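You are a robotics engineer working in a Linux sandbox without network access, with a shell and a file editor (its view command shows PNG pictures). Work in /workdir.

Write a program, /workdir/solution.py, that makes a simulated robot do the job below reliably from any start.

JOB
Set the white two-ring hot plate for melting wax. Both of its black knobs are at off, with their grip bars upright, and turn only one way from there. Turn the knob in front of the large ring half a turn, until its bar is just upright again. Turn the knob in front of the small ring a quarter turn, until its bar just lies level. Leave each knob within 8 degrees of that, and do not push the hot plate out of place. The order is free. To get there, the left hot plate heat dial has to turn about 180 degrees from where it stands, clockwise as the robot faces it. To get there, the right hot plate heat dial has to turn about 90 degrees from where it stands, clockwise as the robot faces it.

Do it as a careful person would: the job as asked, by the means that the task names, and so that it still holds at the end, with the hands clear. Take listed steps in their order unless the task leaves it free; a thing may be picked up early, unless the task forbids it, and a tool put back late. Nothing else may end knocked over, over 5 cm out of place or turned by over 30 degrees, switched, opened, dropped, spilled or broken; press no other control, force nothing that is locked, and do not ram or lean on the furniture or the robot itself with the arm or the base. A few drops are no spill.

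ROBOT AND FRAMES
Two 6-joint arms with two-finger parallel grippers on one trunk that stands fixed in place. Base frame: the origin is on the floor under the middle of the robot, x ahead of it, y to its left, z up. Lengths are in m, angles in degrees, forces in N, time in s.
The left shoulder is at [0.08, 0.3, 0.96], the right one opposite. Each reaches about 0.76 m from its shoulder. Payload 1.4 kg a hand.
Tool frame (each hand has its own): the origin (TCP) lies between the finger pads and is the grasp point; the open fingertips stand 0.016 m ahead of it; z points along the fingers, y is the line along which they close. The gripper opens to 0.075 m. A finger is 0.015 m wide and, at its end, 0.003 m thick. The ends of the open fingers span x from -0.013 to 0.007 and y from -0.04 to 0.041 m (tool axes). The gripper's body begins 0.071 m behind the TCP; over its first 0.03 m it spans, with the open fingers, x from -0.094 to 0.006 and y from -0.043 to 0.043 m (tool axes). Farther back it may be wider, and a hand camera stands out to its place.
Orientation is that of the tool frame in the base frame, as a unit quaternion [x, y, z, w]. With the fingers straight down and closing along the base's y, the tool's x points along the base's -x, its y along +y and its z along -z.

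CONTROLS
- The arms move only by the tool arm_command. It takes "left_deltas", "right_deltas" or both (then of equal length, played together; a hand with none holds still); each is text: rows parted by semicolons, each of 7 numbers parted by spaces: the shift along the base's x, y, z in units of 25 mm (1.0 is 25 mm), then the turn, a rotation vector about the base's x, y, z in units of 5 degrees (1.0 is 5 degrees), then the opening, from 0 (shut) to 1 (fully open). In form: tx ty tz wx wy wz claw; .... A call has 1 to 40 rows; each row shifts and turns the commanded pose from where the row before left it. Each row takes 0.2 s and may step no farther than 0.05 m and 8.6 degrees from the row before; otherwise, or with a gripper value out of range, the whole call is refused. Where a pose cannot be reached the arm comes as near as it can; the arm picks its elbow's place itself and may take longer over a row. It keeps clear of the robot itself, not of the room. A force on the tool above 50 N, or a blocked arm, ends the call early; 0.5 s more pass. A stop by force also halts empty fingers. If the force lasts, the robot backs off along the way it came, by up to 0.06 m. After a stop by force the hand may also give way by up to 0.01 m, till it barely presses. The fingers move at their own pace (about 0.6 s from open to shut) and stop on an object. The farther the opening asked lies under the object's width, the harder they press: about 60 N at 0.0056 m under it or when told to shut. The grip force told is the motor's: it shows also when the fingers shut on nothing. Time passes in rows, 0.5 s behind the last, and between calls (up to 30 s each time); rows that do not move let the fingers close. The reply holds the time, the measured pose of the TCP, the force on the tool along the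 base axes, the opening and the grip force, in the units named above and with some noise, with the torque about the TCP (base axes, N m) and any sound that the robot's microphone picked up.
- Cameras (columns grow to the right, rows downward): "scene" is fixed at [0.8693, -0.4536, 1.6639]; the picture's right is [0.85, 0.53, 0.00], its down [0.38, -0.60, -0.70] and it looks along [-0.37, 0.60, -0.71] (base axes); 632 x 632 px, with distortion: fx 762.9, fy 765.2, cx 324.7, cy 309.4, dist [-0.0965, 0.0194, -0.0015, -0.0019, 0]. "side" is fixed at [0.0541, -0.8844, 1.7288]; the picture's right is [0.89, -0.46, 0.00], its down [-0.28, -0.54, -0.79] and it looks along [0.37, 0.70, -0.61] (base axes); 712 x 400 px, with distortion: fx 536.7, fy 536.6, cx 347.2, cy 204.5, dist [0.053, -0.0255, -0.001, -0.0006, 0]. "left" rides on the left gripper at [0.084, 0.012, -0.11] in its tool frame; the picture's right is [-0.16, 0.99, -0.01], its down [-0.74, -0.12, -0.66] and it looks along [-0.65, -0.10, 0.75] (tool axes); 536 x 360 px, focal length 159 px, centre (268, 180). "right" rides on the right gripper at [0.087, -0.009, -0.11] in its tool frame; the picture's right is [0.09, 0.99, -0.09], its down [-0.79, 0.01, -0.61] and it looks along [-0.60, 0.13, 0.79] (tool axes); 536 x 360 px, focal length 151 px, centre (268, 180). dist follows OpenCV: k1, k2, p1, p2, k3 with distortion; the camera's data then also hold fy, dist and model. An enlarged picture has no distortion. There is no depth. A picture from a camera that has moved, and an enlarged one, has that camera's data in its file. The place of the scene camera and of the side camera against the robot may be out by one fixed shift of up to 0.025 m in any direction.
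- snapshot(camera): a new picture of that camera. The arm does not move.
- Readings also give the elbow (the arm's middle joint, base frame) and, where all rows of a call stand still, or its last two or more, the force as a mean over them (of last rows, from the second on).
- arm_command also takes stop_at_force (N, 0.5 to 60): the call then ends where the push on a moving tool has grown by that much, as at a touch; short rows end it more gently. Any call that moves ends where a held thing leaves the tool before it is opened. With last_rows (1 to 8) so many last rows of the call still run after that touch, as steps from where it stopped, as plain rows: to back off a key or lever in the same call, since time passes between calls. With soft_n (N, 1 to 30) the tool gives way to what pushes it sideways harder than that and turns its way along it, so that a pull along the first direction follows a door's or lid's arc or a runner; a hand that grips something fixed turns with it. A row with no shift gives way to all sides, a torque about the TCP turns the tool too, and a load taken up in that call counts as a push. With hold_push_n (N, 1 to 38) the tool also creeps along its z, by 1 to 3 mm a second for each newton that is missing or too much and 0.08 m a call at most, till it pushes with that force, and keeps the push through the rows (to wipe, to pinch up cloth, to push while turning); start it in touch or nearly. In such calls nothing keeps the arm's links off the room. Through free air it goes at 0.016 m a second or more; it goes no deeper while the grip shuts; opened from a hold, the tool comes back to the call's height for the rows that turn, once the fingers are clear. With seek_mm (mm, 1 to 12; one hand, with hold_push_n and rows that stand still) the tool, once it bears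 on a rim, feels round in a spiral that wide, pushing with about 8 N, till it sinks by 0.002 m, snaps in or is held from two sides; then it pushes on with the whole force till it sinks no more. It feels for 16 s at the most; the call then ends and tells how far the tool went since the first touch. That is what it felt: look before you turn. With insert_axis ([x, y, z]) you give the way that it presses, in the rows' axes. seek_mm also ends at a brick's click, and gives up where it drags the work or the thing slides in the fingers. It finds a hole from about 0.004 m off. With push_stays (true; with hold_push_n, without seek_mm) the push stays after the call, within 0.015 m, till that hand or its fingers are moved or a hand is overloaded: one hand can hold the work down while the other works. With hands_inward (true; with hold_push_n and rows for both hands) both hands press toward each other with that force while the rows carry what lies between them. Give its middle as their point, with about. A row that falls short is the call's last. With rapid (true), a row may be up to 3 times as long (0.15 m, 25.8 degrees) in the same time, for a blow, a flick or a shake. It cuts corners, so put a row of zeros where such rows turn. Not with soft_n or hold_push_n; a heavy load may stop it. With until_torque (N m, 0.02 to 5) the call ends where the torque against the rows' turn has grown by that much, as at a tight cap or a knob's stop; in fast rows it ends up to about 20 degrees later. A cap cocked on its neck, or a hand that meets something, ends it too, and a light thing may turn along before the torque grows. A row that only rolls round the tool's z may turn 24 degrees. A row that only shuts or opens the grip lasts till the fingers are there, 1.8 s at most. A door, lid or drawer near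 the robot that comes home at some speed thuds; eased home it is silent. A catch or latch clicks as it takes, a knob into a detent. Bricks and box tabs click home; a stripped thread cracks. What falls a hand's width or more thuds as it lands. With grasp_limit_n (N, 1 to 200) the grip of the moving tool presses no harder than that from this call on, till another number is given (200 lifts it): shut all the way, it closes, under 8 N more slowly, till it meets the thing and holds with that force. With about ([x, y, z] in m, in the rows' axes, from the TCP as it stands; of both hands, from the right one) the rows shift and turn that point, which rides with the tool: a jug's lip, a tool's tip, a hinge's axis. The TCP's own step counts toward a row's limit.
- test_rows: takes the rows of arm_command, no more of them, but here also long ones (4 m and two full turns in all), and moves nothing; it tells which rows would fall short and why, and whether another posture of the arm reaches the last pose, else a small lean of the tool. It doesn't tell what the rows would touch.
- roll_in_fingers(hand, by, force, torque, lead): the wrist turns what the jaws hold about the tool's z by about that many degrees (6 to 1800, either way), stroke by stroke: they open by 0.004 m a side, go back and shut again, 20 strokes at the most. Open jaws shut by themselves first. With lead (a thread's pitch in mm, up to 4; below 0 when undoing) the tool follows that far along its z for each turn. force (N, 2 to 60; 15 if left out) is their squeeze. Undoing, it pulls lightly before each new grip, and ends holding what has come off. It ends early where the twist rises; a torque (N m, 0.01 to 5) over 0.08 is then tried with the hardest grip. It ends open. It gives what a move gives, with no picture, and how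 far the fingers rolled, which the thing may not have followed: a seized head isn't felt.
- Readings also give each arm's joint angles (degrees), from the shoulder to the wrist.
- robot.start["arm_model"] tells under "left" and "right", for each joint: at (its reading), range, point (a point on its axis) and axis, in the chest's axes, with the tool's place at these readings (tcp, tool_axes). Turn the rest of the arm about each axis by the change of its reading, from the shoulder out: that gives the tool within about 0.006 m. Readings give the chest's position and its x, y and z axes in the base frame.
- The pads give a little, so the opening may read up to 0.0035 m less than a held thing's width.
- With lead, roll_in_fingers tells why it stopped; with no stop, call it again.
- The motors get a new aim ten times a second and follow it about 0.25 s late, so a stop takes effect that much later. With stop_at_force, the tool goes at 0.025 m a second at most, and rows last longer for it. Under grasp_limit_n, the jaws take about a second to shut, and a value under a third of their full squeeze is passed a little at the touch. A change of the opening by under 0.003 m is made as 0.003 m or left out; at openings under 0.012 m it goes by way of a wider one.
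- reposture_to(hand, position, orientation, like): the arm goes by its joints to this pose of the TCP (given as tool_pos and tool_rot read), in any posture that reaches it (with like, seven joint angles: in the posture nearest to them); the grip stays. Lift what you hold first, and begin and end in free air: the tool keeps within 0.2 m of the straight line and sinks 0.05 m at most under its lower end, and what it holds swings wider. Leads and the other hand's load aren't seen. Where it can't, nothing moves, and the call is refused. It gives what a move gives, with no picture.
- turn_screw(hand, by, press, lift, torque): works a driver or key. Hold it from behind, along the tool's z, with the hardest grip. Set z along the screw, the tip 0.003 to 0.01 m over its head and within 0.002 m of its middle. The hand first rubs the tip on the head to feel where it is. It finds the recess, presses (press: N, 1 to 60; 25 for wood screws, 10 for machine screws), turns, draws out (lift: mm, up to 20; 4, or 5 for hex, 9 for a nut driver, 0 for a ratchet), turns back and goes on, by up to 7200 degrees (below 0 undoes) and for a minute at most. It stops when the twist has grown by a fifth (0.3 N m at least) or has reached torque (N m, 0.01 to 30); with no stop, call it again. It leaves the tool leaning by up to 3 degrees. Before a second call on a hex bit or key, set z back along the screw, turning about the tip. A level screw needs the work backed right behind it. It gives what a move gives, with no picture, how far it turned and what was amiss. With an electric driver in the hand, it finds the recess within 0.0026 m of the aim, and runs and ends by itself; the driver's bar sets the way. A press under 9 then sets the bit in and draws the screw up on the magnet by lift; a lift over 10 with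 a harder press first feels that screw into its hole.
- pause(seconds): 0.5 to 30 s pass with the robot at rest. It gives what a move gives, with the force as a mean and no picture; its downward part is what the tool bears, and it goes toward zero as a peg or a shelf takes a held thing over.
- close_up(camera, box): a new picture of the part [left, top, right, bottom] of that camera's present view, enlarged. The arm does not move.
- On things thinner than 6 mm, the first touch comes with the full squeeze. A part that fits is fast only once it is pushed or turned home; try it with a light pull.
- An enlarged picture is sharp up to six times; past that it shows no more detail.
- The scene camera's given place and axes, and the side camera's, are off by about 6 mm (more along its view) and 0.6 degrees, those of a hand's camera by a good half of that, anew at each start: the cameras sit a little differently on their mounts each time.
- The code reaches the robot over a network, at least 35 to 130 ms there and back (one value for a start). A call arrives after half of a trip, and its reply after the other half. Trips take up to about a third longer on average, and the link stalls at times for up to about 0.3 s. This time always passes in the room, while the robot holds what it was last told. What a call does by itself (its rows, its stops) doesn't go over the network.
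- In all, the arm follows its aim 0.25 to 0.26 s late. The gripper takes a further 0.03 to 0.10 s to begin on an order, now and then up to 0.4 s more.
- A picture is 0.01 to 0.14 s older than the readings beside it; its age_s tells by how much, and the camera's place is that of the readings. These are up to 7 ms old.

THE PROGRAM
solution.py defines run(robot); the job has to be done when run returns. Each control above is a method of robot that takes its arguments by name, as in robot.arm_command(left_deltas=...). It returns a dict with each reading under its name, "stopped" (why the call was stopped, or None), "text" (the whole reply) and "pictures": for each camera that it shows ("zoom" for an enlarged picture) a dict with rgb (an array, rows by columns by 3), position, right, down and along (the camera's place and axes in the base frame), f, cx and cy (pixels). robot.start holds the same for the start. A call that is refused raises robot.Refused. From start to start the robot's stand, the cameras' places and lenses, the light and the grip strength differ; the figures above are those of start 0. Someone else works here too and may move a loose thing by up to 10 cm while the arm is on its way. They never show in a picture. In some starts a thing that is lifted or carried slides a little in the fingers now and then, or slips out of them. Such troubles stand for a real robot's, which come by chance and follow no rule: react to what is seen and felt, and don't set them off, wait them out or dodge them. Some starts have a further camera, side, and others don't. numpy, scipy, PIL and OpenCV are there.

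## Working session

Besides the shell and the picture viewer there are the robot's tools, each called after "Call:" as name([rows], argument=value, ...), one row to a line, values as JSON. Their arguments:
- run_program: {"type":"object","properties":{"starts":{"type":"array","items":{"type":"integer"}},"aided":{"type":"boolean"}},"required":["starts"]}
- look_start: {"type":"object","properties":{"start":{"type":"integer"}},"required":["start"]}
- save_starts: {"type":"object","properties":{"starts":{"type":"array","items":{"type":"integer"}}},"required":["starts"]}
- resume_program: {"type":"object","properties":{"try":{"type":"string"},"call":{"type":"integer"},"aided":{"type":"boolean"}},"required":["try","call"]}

Start 0 reads:
clock: 0.0
left_tool_pos: [0.3026, 0.2998, 0.887]
left_tool_rot: [0.005, 1.0, 0.004, -0.006]
left_wrist_force: [0.7, -0.7, 0.5]
left_torque: [0.0, 0.0, -0.02]
left_gripper_width: 0.075
left_gripper_force: 0.1
left_joint angles: [0.3, 7.8, 0.0, 118.1, 54.9, 90.4, -0.2]
left_elbow: [0.1158, 0.3, 1.2219]
right_tool_pos: [0.3063, -0.2999, 0.8844]
right_tool_rot: [-0.004, 1.0, -0.003, 0.003]
right_wrist_force: [0.4, -0.4, 0.2]
right_torque: [0.0, -0.02, 0.04]
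right_gripper_width: 0.075
right_gripper_force: 0.0
right_joint angles: [0.3, 7.9, 0.0, 118.4, 53.4, 90.3, -0.2]
right_elbow: [0.1161, -0.2998, 1.222]
chest position: [0.0, -0.0002, 0.9601]
chest axes: [[1.0, 0.0, 0.0], [0.0, 1.0, 0.0], [0.0, 0.0, 1.0]]
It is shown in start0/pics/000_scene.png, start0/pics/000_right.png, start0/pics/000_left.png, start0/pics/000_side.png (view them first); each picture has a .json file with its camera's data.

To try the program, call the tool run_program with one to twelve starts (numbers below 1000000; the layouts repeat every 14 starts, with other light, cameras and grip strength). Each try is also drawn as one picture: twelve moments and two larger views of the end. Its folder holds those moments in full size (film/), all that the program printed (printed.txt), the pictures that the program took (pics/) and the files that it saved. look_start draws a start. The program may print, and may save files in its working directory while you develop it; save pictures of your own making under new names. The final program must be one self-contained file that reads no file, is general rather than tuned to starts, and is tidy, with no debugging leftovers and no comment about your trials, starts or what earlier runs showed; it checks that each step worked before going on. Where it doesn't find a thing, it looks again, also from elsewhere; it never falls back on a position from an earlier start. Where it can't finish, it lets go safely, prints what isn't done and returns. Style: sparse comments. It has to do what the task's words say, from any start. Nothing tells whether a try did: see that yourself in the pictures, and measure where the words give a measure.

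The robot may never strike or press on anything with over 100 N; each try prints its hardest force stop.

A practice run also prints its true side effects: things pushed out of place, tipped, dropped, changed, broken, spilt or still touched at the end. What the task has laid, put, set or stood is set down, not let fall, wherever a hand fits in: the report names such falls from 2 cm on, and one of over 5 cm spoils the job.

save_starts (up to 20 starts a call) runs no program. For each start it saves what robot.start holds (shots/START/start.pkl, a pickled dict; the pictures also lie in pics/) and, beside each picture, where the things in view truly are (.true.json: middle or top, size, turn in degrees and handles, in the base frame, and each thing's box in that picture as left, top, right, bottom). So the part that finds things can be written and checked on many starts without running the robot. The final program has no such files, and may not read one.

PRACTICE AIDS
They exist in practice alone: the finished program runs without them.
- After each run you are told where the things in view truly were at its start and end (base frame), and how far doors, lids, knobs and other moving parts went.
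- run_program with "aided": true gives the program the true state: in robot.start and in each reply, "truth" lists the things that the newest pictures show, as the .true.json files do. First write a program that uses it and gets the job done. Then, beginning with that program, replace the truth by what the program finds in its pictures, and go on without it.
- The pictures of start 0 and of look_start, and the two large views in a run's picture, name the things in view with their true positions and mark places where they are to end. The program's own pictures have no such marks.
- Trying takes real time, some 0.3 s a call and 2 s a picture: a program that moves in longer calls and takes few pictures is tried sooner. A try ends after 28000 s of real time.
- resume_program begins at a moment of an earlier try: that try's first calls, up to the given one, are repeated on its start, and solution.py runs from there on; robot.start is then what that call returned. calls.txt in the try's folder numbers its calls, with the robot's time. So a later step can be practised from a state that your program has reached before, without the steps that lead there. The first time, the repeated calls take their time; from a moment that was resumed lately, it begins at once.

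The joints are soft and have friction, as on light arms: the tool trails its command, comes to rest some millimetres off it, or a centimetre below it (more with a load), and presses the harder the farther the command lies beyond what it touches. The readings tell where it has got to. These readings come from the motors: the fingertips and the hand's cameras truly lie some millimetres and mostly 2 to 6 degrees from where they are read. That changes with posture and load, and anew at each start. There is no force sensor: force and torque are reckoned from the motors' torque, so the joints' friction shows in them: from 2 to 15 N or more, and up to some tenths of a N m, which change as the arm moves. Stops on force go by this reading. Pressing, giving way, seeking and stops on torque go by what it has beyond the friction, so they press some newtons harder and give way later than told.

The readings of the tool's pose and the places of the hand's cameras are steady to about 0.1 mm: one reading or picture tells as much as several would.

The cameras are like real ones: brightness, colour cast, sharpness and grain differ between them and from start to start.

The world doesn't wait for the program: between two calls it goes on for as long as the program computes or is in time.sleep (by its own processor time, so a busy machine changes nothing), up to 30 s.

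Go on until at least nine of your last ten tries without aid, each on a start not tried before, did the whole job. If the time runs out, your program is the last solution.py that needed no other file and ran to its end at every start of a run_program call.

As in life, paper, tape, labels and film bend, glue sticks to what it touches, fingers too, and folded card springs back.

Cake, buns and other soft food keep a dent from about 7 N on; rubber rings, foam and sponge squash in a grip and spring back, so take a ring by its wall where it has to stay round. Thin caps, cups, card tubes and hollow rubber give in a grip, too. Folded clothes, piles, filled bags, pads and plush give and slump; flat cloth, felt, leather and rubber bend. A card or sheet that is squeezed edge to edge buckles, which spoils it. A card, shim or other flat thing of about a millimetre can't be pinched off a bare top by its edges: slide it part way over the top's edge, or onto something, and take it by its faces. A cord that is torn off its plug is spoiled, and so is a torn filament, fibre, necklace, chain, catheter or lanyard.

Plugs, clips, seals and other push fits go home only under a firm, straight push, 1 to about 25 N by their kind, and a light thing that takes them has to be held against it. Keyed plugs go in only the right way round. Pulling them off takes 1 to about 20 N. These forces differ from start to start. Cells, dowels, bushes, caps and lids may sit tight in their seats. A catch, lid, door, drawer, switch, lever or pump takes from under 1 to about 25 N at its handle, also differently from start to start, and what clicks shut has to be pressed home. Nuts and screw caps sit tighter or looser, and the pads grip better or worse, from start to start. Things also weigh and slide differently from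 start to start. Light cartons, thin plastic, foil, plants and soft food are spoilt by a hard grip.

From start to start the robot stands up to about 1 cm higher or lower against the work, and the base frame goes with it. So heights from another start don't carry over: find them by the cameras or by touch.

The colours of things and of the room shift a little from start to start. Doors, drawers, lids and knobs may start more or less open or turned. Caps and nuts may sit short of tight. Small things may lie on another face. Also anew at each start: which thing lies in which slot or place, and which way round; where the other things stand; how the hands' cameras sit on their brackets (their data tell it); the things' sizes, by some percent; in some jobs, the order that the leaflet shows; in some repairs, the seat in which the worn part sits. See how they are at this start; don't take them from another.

```bash
cd /workdir; ls -laR . | head -50; cat start0/pics/*.json; nproc; python3 -V
```

```text
.:
total 16
drwxr-xr-x  4 agent agent 4096 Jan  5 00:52 .
drwxr-xr-x 22 root  root  4096 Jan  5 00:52 ..
drwxr-xr-x  2 agent agent 4096 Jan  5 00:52 pics
drwxr-xr-x  3 agent agent 4096 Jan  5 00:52 start0

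./pics:
total 8
drwxr-xr-x 2 agent agent 4096 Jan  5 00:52 .
drwxr-xr-x 4 agent agent 4096 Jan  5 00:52 ..

./start0:
total 12
drwxr-xr-x 3 agent agent 4096 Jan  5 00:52 .
drwxr-xr-x 4 agent agent 4096 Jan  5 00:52 ..
drwxr-xr-x 2 agent agent 4096 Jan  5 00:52 pics

./start0/pics:
total 1668
drwxr-xr-x 2 agent agent   4096 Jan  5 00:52 .
drwxr-xr-x 3 agent agent   4096 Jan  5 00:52 ..
-rw-r--r-- 1 agent agent    196 Jan  1  1970 000_left.json
-rw-r--r-- 1 agent agent 309068 Jan  1  1970 000_left.png
-rw-r--r-- 1 agent agent    195 Jan  1  1970 000_right.json
-rw-r--r-- 1 agent agent 305982 Jan  1  1970 000_right.png
-rw-r--r-- 1 agent agent    277 Jan  1  1970 000_scene.json
-rw-r--r-- 1 agent agent 601457 Jan  1  1970 000_scene.png
-rw-r--r-- 1 agent agent    276 Jan  1  1970 000_side.json
-rw-r--r-- 1 agent agent 458799 Jan  1  1970 000_side.png
{"position": [0.2195, 0.312, 0.9994], "right": [0.1661, 0.986, 0.0106], "down": [0.7473, -0.1329, 0.651], "along": [0.6434, -0.1002, -0.7589], "f": 159.0, "cx": 268.0, "cy": 180.0, "age_s": 0.048}{"position": [0.2181, -0.3085, 0.9937], "right": [-0.0957, 0.9917, 0.086], "down": [0.79, 0.0232, 0.6127], "along": [0.6056, 0.1265, -0.7857], "f": 150.9, "cx": 268.0, "cy": 180.0, "age_s": 0.03}{"position": [0.8693, -0.4536, 1.6639], "right": [0.8478, 0.5303, 0.0], "down": [0.3769, -0.6026, -0.7034], "along": [-0.373, 0.5964, -0.7108], "f": 762.9, "cx": 324.7, "cy": 309.4, "fy": 765.2, "dist": [-0.0965, 0.0194, -0.0015, -0.0019, 0], "model": "radial", "age_s": 0.048}{"position": [0.0541, -0.8844, 1.7288], "right": [0.8869, -0.462, 0.0], "down": [-0.2816, -0.5405, -0.7928], "along": [0.3663, 0.7031, -0.6094], "f": 536.7, "cx": 347.2, "cy": 204.5, "fy": 536.6, "dist": [0.053, -0.0255, -0.001, -0.0006, 0], "model": "radial", "age_s": 0.018}2
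Python 3.13.15
```

View /workdir/start0/pics/000_scene.png

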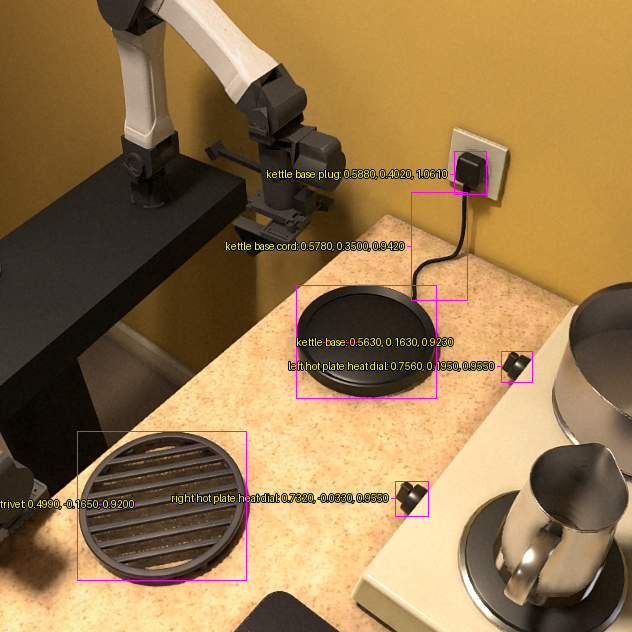

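View /workdir/start0/pics/000_right.png

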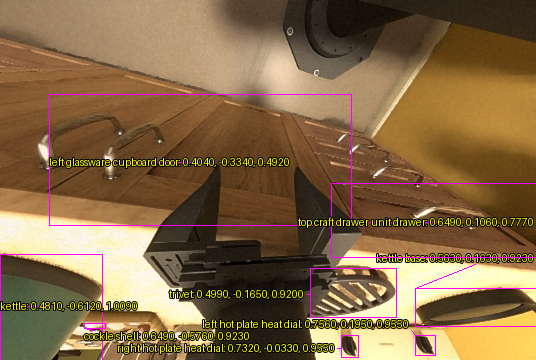

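View /workdir/start0/pics/000_left.png

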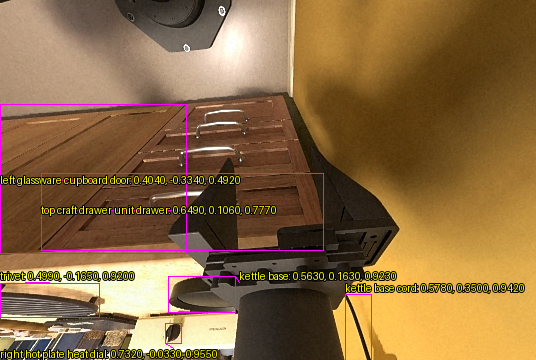

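View /workdir/start0/pics/000_side.png

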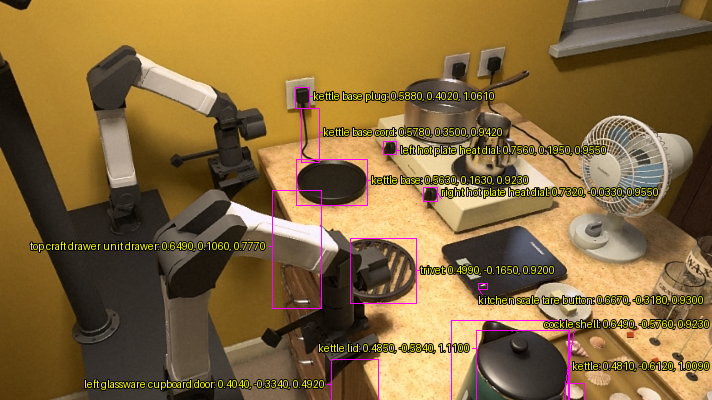

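Call:
save_starts(starts=[0,1,2,3,4,5,6,7,8,9,10,11,12,13,14,15,16,17,18,19])

```text
shots/0: start.pkl, pics/000_scene.true.json, pics/000_right.true.json, pics/000_left.true.json, pics/000_side.true.json
shots/1: start.pkl, pics/000_scene.true.json, pics/000_right.true.json, pics/000_left.true.json, pics/000_side.true.json
shots/2: start.pkl, pics/000_scene.true.json, pics/000_right.true.json, pics/000_left.true.json, pics/000_side.true.json
shots/3: start.pkl, pics/000_scene.true.json, pics/000_right.true.json, pics/000_left.true.json, pics/000_side.true.json
shots/4: start.pkl, pics/000_scene.true.json, pics/000_right.true.json, pics/000_left.true.json, pics/000_side.true.json
shots/5: start.pkl, pics/000_scene.true.json, pics/000_right.true.json, pics/000_left.true.json, pics/000_side.true.json
shots/6: start.pkl, pics/000_scene.true.json, pics/000_right.true.json, pics/000_left.true.json, pics/000_side.true.json
shots/7: start.pkl, pics/000_scene.true.json, pics/000_right.true.json, pics/000_left.true.json, pics/000_side.true.json
shots/8: start.pkl, pics/000_scene.true.json, pics/000_right.true.json, pics/000_left.true.json, pics/000_side.true.json
shots/9: start.pkl, pics/000_scene.true.json, pics/000_right.true.json, pics/000_left.true.json, pics/000_side.true.json
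shots/10: start.pkl, pics/000_scene.true.json, pics/000_right.true.json, pics/000_left.true.json, pics/000_side.true.json
shots/11: start.pkl, pics/000_scene.true.json, pics/000_right.true.json, pics/000_left.true.json, pics/000_side.true.json
shots/12: start.pkl, pics/000_scene.true.json, pics/000_right.true.json, pics/000_left.true.json, pics/000_side.true.json
shots/13: start.pkl, pics/000_scene.true.json, pics/000_right.true.json, pics/000_left.true.json, pics/000_side.true.json
shots/14: start.pkl, pics/000_scene.true.json, pics/000_right.true.json, pics/000_left.true.json, pics/000_side.true.json
shots/15: start.pkl, pics/000_scene.true.json, pics/000_right.true.json, pics/000_left.true.json, pics/000_side.true.json
shots/16: start.pkl, pics/000_scene.true.json, pics/000_right.true.json, pics/000_left.true.json, pics/000_side.true.json
shots/17: start.pkl, pics/000_scene.true.json, pics/000_right.true.json, pics/000_left.true.json, pics/000_side.true.json
shots/18: start.pkl, pics/000_scene.true.json, pics/000_right.true.json, pics/000_left.true.json, pics/000_side.true.json
shots/19: start.pkl, pics/000_scene.true.json, pics/000_right.true.json, pics/000_left.true.json, pics/000_side.true.json
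```

```bash
cd /workdir; ls shots/0 shots/0/pics; cat shots/0/pics/000_scene.true.json; echo; cat shots/0/pics/000_side.true.json; echo; python3 -c "
import pickle,pprint
d=pickle.load(open('shots/0/start.pkl','rb'))
for k,v in d.items():
    if k=='pictures':
        for c,p in v.items(): print(c,{a:(b if a!='rgb' else b.shape) for a,b in p.items()})
    else: print(k,':'); pprint.pprint(v,width=200)
"; pip list 2>/dev/null
```

```text
shots/0:
pics
start.pkl

shots/0/pics:
000_left.json
000_left.png
000_left.true.json
000_right.json
000_right.png
000_right.true.json
000_scene.json
000_scene.png
000_scene.true.json
000_side.json
000_side.png
000_side.true.json
{"time_s": 0.0, "things": [{"name": "left hot plate heat dial", "centre": [0.756, 0.195, 0.955], "handles": [[0.757, 0.195, 0.954]], "moves": "turns", "axis": [-0.98, 0.1, 0.18], "pivot": [0.766, 0.194, 0.953], "now": 210.0, "shut_open": [210.0, 0.0], "box": [501, 351, 532, 382]}, {"name": "right hot plate heat dial", "centre": [0.732, -0.033, 0.955], "handles": [[0.733, -0.033, 0.954]], "moves": "turns", "axis": [-0.98, 0.1, 0.18], "pivot": [0.742, -0.034, 0.953], "now": 210.0, "shut_open": [210.0, 0.0], "box": [395, 481, 428, 516]}, {"name": "trivet", "centre": [0.499, -0.165, 0.92], "size": [0.18, 0.18, 0.018], "yaw": -135.0, "tilt": 0, "foot_top_z": [0.911, 0.929], "box": [77, 431, 246, 580]}, {"name": "kettle base cord", "centre": [0.578, 0.35, 0.942], "corners": [[0.572, 0.255, 0.919], [0.592, 0.392, 0.952], [0.585, 0.39, 1.024], [0.572, 0.255, 0.919]], "top_z": 1.031, "box": [411, 192, 467, 300]}, {"name": "kettle base", "centre": [0.563, 0.163, 0.923], "size": [0.179, 0.179, 0.023], "yaw": -96.0, "tilt": 0, "foot_top_z": [0.911, 0.934], "box": [296, 285, 436, 398]}, {"name": "kettle base plug", "centre":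 [0.588, 0.402, 1.061], "size": [0.036, 0.04, 0.043], "yaw": -6.0, "tilt": 90, "foot_top_z": [1.041, 1.081], "box": [454, 151, 486, 194]}, {"name": "kettle", "centre": [0.481, -0.612, 1.009], "size": [0.219, 0.156, 0.196], "yaw": -96.0, "tilt": 0, "foot_top_z": [0.911, 1.107], "handles": [[0.471, -0.705, 1.024]]}, {"name": "kitchen scale tare button", "centre": [0.667, -0.318, 0.93], "handles": [[0.667, -0.318, 0.932]], "moves": "slides", "axis": [0.0, 0.0, -1.0], "now": -0.0, "shut_open": [0.0, 0.002]}, {"name": "kettle lid", "centre": [0.485, -0.584, 1.11], "handles": [[0.486, -0.568, 1.134]], "moves": "turns", "axis": [0.99, -0.1, 0.0], "pivot": [0.478, -0.642, 1.11], "now": -0.0, "shut_open": [0.0, 82.0]}, {"name": "left glassware cupboard door", "centre": [0.404, -0.334, 0.492], "handles": [[0.337, -0.503, 0.749]], "moves": "turns", "axis": [0.0, 0.0, -1.0], "pivot": [0.417, -0.123, 0.491], "now": 0.0, "shut_open": [0.0, 94.0]}, {"name": "top craft drawer unit drawer", "centre": [0.649, 0.106, 0.777], "handles": [[0.404, 0.132, 0.795]], "moves": "slides", "axis": [-0.99, 0.1, 0.0], "now": 0.0, "shut_open": [0.0, 0.475]}, {"name": "cockle shell", "centre": [0.649, -0.576, 0.923], "size": [0.03, 0.027, 0.013], "yaw": -80.0, "tilt": 8, "foot_top_z": [0.914, 0.931]}]}
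{"time_s": 0.0, "things": [{"name": "left hot plate heat dial", "centre": [0.756, 0.195, 0.955], "handles": [[0.757, 0.195, 0.954]], "moves": "turns", "axis": [-0.98, 0.1, 0.18], "pivot": [0.766, 0.194, 0.953], "now": 210.0, "shut_open": [210.0, 0.0], "box": [383, 141, 396, 154]}, {"name": "right hot plate heat dial", "centre": [0.732, -0.033, 0.955], "handles": [[0.733, -0.033, 0.954]], "moves": "turns", "axis": [-0.98, 0.1, 0.18], "pivot": [0.742, -0.034, 0.953], "now": 210.0, "shut_open": [210.0, 0.0], "box": [423, 187, 437, 201]}, {"name": "trivet", "centre": [0.499, -0.165, 0.92], "size": [0.18, 0.18, 0.018], "yaw": -135.0, "tilt": 0, "foot_top_z": [0.911, 0.929], "box": [350, 238, 416, 303]}, {"name": "kettle base cord", "centre": [0.578, 0.35, 0.942], "corners": [[0.572, 0.255, 0.919], [0.592, 0.392, 0.952], [0.585, 0.39, 1.024], [0.572, 0.255, 0.919]], "top_z": 1.031, "box": [301, 108, 319, 162]}, {"name": "kettle base", "centre": [0.563, 0.163, 0.923], "size": [0.179, 0.179, 0.023], "yaw": -96.0, "tilt": 0, "foot_top_z": [0.911, 0.934], "box": [296, 159, 367, 205]}, {"name": "kettle base plug", "centre": [0.588, 0.402, 1.061], "size": [0.036, 0.04, 0.043], "yaw": -6.0, "tilt": 90, "foot_top_z": [1.041, 1.081], "box": [295, 87, 309, 108]}, {"name": "kettle", "centre": [0.481, -0.612, 1.009], "size": [0.219, 0.156, 0.196], "yaw": -96.0, "tilt": 0, "foot_top_z": [0.911, 1.107], "handles": [[0.471, -0.705, 1.024]], "box": [451, 320, 568, 410]}, {"name": "kitchen scale tare button", "centre": [0.667, -0.318, 0.93], "handles": [[0.667, -0.318, 0.932]], "moves": "slides", "axis": [0.0, 0.0, -1.0], "now": -0.0, "shut_open": [0.0, 0.002], "box": [478, 283, 487, 289]}, {"name": "kettle lid", "centre": [0.485, -0.584, 1.11], "handles": [[0.486, -0.568, 1.134]], "moves": "turns",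 "axis": [0.99, -0.1, 0.0], "pivot": [0.478, -0.642, 1.11], "now": -0.0, "shut_open": [0.0, 82.0], "box": [476, 330, 569, 408]}, {"name": "left glassware cupboard door", "centre": [0.404, -0.334, 0.492], "handles": [[0.337, -0.503, 0.749]], "moves": "turns", "axis": [0.0, 0.0, -1.0], "pivot": [0.417, -0.123, 0.491], "now": 0.0, "shut_open": [0.0, 94.0], "box": [331, 359, 378, 409]}, {"name": "top craft drawer unit drawer", "centre": [0.649, 0.106, 0.777], "handles": [[0.404, 0.132, 0.795]], "moves": "slides", "axis": [-0.99, 0.1, 0.0], "now": 0.0, "shut_open": [0.0, 0.475], "box": [272, 190, 321, 308]}, {"name": "cockle shell", "centre": [0.649, -0.576, 0.923], "size": [0.03, 0.027, 0.013], "yaw": -80.0, "tilt": 8, "foot_top_z": [0.914, 0.931], "box": [565, 383, 584, 400]}]}
stopped :
None
text :
('clock: 0.0\n'
 'left_tool_pos: [0.3026, 0.2998, 0.887]\n'
 'left_tool_rot: [0.005, 1.0, 0.004, -0.006]\n'
 'left_wrist_force: [0.7, -0.7, 0.5]\n'
 'left_torque: [0.0, 0.0, -0.02]\n'
 'left_gripper_width: 0.075\n'
 'left_gripper_force: 0.1\n'
 'left_joint angles: [0.3, 7.8, 0.0, 118.1, 54.9, 90.4, -0.2]\n'
 'left_elbow: [0.1158, 0.3, 1.2219]\n'
 'right_tool_pos: [0.3063, -0.2999, 0.8844]\n'
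 'right_tool_rot: [-0.004, 1.0, -0.003, 0.003]\n'
 'right_wrist_force: [0.4, -0.4, 0.2]\n'
 'right_torque: [0.0, -0.02, 0.04]\n'
 'right_gripper_width: 0.075\n'
 'right_gripper_force: 0.0\n'
 'right_joint angles: [0.3, 7.9, 0.0, 118.4, 53.4, 90.3, -0.2]\n'
 'right_elbow: [0.1161, -0.2998, 1.222]\n'
 'chest position: [0.0, -0.0002, 0.9601]\n'
 'chest axes: [[1.0, 0.0, 0.0], [0.0, 1.0, 0.0], [0.0, 0.0, 1.0]]')
clock :
0.0
left_tool_pos :
[0.3026, 0.2998, 0.887]
left_tool_rot :
[0.005, 1.0, 0.004, -0.006]
left_wrist_force :
[0.7, -0.7, 0.5]
left_torque :
[0.0, 0.0, -0.02]
left_gripper_width :
0.075
left_gripper_force :
0.1
left_joint angles :
[0.3, 7.8, 0.0, 118.1, 54.9, 90.4, -0.2]
left_elbow :
[0.1158, 0.3, 1.2219]
right_tool_pos :
[0.3063, -0.2999, 0.8844]
right_tool_rot :
[-0.004, 1.0, -0.003, 0.003]
right_wrist_force :
[0.4, -0.4, 0.2]
right_torque :
[0.0, -0.02, 0.04]
right_gripper_width :
0.075
right_gripper_force :
0.0
right_joint angles :
[0.3, 7.9, 0.0, 118.4, 53.4, 90.3, -0.2]
right_elbow :
[0.1161, -0.2998, 1.222]
chest position :
[0.0, -0.0002, 0.9601]
chest axes :
[[1.0, 0.0, 0.0], [0.0, 1.0, 0.0], [0.0, 0.0, 1.0]]
scene {'position': array([ 0.8693, -0.4536,  1.6639]), 'right': array([0.8478, 0.5303, 0.    ]), 'down': array([ 0.3769, -0.6026, -0.7034]), 'along': array([-0.373 ,  0.5964, -0.7108]), 'f': 762.9, 'cx': 324.7, 'cy': 309.4, 'fy': 765.2, 'dist': array([-0.0965,  0.0194, -0.0015, -0.0019,  0.    ]), 'model': 'radial', 'age_s': 0.048, 'rgb': (632, 632, 3)}
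right {'position': array([ 0.2181, -0.3085,  0.9937]), 'right': array([-0.0957,  0.9917,  0.086 ]), 'down': array([0.79  , 0.0232, 0.6127]), 'along': array([ 0.6056,  0.1265, -0.7857]), 'f': 150.9, 'cx': 268.0, 'cy': 180.0, 'age_s': 0.03, 'rgb': (360, 536, 3)}
left {'position': array([0.2195, 0.312 , 0.9994]), 'right': array([0.1661, 0.986 , 0.0106]), 'down': array([ 0.7473, -0.1329,  0.651 ]), 'along': array([ 0.6434, -0.1002, -0.7589]), 'f': 159.0, 'cx': 268.0, 'cy': 180.0, 'age_s': 0.048, 'rgb': (360, 536, 3)}
side {'position': array([ 0.0541, -0.8844,  1.7288]), 'right': array([ 0.8869, -0.462 ,  0.    ]), 'down': array([-0.2816, -0.5405, -0.7928]), 'along': array([ 0.3663,  0.7031, -0.6094]), 'f': 536.7, 'cx': 347.2, 'cy': 204.5, 'fy': 536.6, 'dist': array([ 0.053 , -0.0255, -0.001 , -0.0006,  0.    ]), 'model': 'radial', 'age_s': 0.018, 'rgb': (400, 712, 3)}
arm_model :
{'left': {'at': [0.32, 7.8, 0.0, 118.07, 54.85, 90.36, -0.24],
          'axis': [[0.0, 0.0, -1.0], [0.0056, 1.0, 0.0], [0.0, 0.0, 0.0], [0.0056, 1.0, 0.0], [0.0056, 1.0, 0.0], [0.9999, -0.0056, -0.0126], [0.0126, -0.0064, 0.9999]],
          'point': [[0.06, 0.3, -0.0409], [0.08, 0.2999, 0.0], [0.08, 0.2999, 0.0], [0.1158, 0.2997, 0.2616], [0.3495, 0.2984, 0.1666], [0.3881, 0.2982, 0.0921], [0.3481, 0.2986, 0.0573]],
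          'range': [[-148.0, 173.0], [-88.0, 118.0], [0.0, 0.0], [2.0, 175.0], [-88.0, 88.0], [2.0, 178.0], [-118.0, 118.0]],
          'slides': [False, False, False, False, False, False, False],
          'tcp': [0.3025, 0.2999, -0.0731],
          'tool_axes': [[-0.9999, 0.0099, 0.0126], [0.0099, 0.9999, 0.0063], [-0.0126, 0.0064, -0.9999]]},
 'right': {'at': [0.28, 7.85, 0.0, 118.45, 53.41, 90.34, -0.17],
           'axis': [[0.0, 0.0, 1.0], [-0.0049, 1.0, 0.0], [0.0, 0.0, 0.0], [-0.0049, 1.0, 0.0], [-0.0049, 1.0, 0.0], [-1.0, -0.0049, -0.005], [0.0051, -0.0059, -1.0]],
           'point': [[0.06, -0.3, -0.0409], [0.08, -0.2999, 0.0], [0.08, -0.2999, 0.0], [0.1161, -0.2997, 0.2615], [0.349, -0.2986, 0.1648], [0.3889, -0.2984, 0.091], [0.3496, -0.2988, 0.0555]],
           'range': [[-148.0, 173.0], [-88.0, 118.0], [0.0, 0.0], [2.0, 175.0], [-88.0, 88.0], [2.0, 178.0], [-118.0, 118.0]],
           'slides': [False, False, False, False, False, False, False],
           'tcp': [0.3062, -0.2999, -0.0757],
           'tool_axes': [[-1.0, -0.008, -0.005], [-0.008, 1.0, -0.006], [0.0051, -0.0059, -1.0]]}}
```

```bash
cd /workdir; cat > mont.py <<'E'
import sys,pickle,numpy as np,cv2
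def mont(ims,cols,name,scale=1):
    h=max(i.shape[0] for i in ims);w=max(i.shape[1] for i in ims)
    rows=(len(ims)+cols-1)//cols
    M=np.zeros((rows*h,cols*w,3),np.uint8)
    for k,i in enumerate(ims):
        M[k//cols*h:k//cols*h+i.shape[0],k%cols*w:k%cols*w+i.shape[1]]=i
    if scale!=1: M=cv2.resize(M,None,fx=scale,fy=scale,interpolation=cv2.INTER_AREA)
    cv2.imwrite(name,M[:,:,::-1])
def load(s): return pickle.load(open(f'shots/{s}/start.pkl','rb'))
def lab(im,t):
    im=np.ascontiguousarray(im).copy(); cv2.putText(im,str(t),(5,22),0,0.7,(0,255,255),2); return im
E
mkdir -p v; python3 -c "
from mont import *
import json
mont([lab(load(s)['pictures']['scene']['rgb'],s) for s in range(0,9)],3,'v/m1.png',0.8)
mont([lab(load(s)['pictures']['scene']['rgb'],s) for s in range(9,18)],3,'v/m2.png',0.8)
for s in range(20):
    d=load(s); print(s,{c:p['rgb'].shape for c,p in d['pictures'].items()}, d['pictures']['scene']['position'],d['pictures']['scene']['f'])
"
```

```text
0 {'scene': (632, 632, 3), 'right': (360, 536, 3), 'left': (360, 536, 3), 'side': (400, 712, 3)} [ 0.8693 -0.4536  1.6639] 762.9
1 {'scene': (632, 632, 3), 'right': (360, 536, 3), 'left': (360, 536, 3), 'side': (400, 712, 3)} [ 0.5247 -0.4414  1.7527] 786.0
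2 {'scene': (632, 632, 3), 'right': (360, 536, 3), 'left': (360, 536, 3), 'side': (400, 712, 3)} [ 0.1307 -0.6641  1.5027] 538.5
3 {'scene': (632, 632, 3), 'right': (360, 536, 3), 'left': (360, 536, 3), 'side': (400, 712, 3)} [ 0.2538 -0.5941  1.7642] 778.2
4 {'scene': (632, 632, 3), 'right': (360, 536, 3), 'left': (360, 536, 3), 'side': (400, 712, 3)} [ 0.0789 -0.637   1.6408] 559.1
5 {'scene': (632, 632, 3), 'right': (360, 536, 3), 'left': (360, 536, 3), 'side': (400, 712, 3)} [ 0.0056 -0.7763  1.9702] 721.6
6 {'scene': (632, 632, 3), 'right': (360, 536, 3), 'left': (360, 536, 3), 'side': (400, 712, 3)} [ 1.0131 -0.3963  1.5477] 762.9
7 {'scene': (632, 632, 3), 'right': (360, 536, 3), 'left': (360, 536, 3), 'side': (400, 712, 3)} [ 0.8953 -0.3667  1.7333] 778.2
8 {'scene': (632, 632, 3), 'right': (360, 536, 3), 'left': (360, 536, 3), 'side': (400, 712, 3)} [ 0.4179 -0.7232  1.6584] 755.3
9 {'scene': (632, 632, 3), 'right': (360, 536, 3), 'left': (360, 536, 3), 'side': (400, 712, 3)} [ 0.9477 -0.7334  1.8314] 762.9
10 {'scene': (632, 632, 3), 'right': (360, 536, 3), 'left': (360, 536, 3), 'side': (400, 712, 3)} [0.9647 0.1435 1.7477] 762.9
11 {'scene': (632, 632, 3), 'right': (360, 536, 3), 'left': (360, 536, 3), 'side': (400, 712, 3)} [ 0.9186 -0.5412  1.616 ] 770.5
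12 {'scene': (632, 632, 3), 'right': (360, 536, 3), 'left': (360, 536, 3), 'side': (400, 712, 3)} [ 0.9089 -0.3475  1.7153] 762.9
13 {'scene': (632, 632, 3), 'right': (360, 536, 3), 'left': (360, 536, 3), 'side': (400, 712, 3)} [ 0.9694 -0.5521  1.5824] 490.2
14 {'scene': (632, 632, 3), 'right': (360, 536, 3), 'left': (360, 536, 3), 'side': (400, 712, 3)} [ 0.2216 -0.7159  1.9719] 793.8
15 {'scene': (632, 632, 3), 'right': (360, 536, 3), 'left': (360, 536, 3), 'side': (400, 712, 3)} [ 0.2571 -0.6455  1.4871] 762.9
16 {'scene': (632, 632, 3), 'right': (360, 536, 3), 'left': (360, 536, 3), 'side': (400, 712, 3)} [ 1.0005 -0.2521  1.6624] 778.2
17 {'scene': (632, 632, 3), 'right': (360, 536, 3), 'left': (360, 536, 3), 'side': (400, 712, 3)} [ 0.9104 -0.3999  1.7446] 778.2
18 {'scene': (632, 632, 3), 'right': (360, 536, 3), 'left': (360, 536, 3), 'side': (400, 712, 3)} [ 0.8526 -0.4193  1.7711] 762.9
19 {'scene': (632, 632, 3), 'right': (360, 536, 3), 'left': (360, 536, 3), 'side': (400, 712, 3)} [ 1.0119 -0.1842  1.7216] 755.3
```

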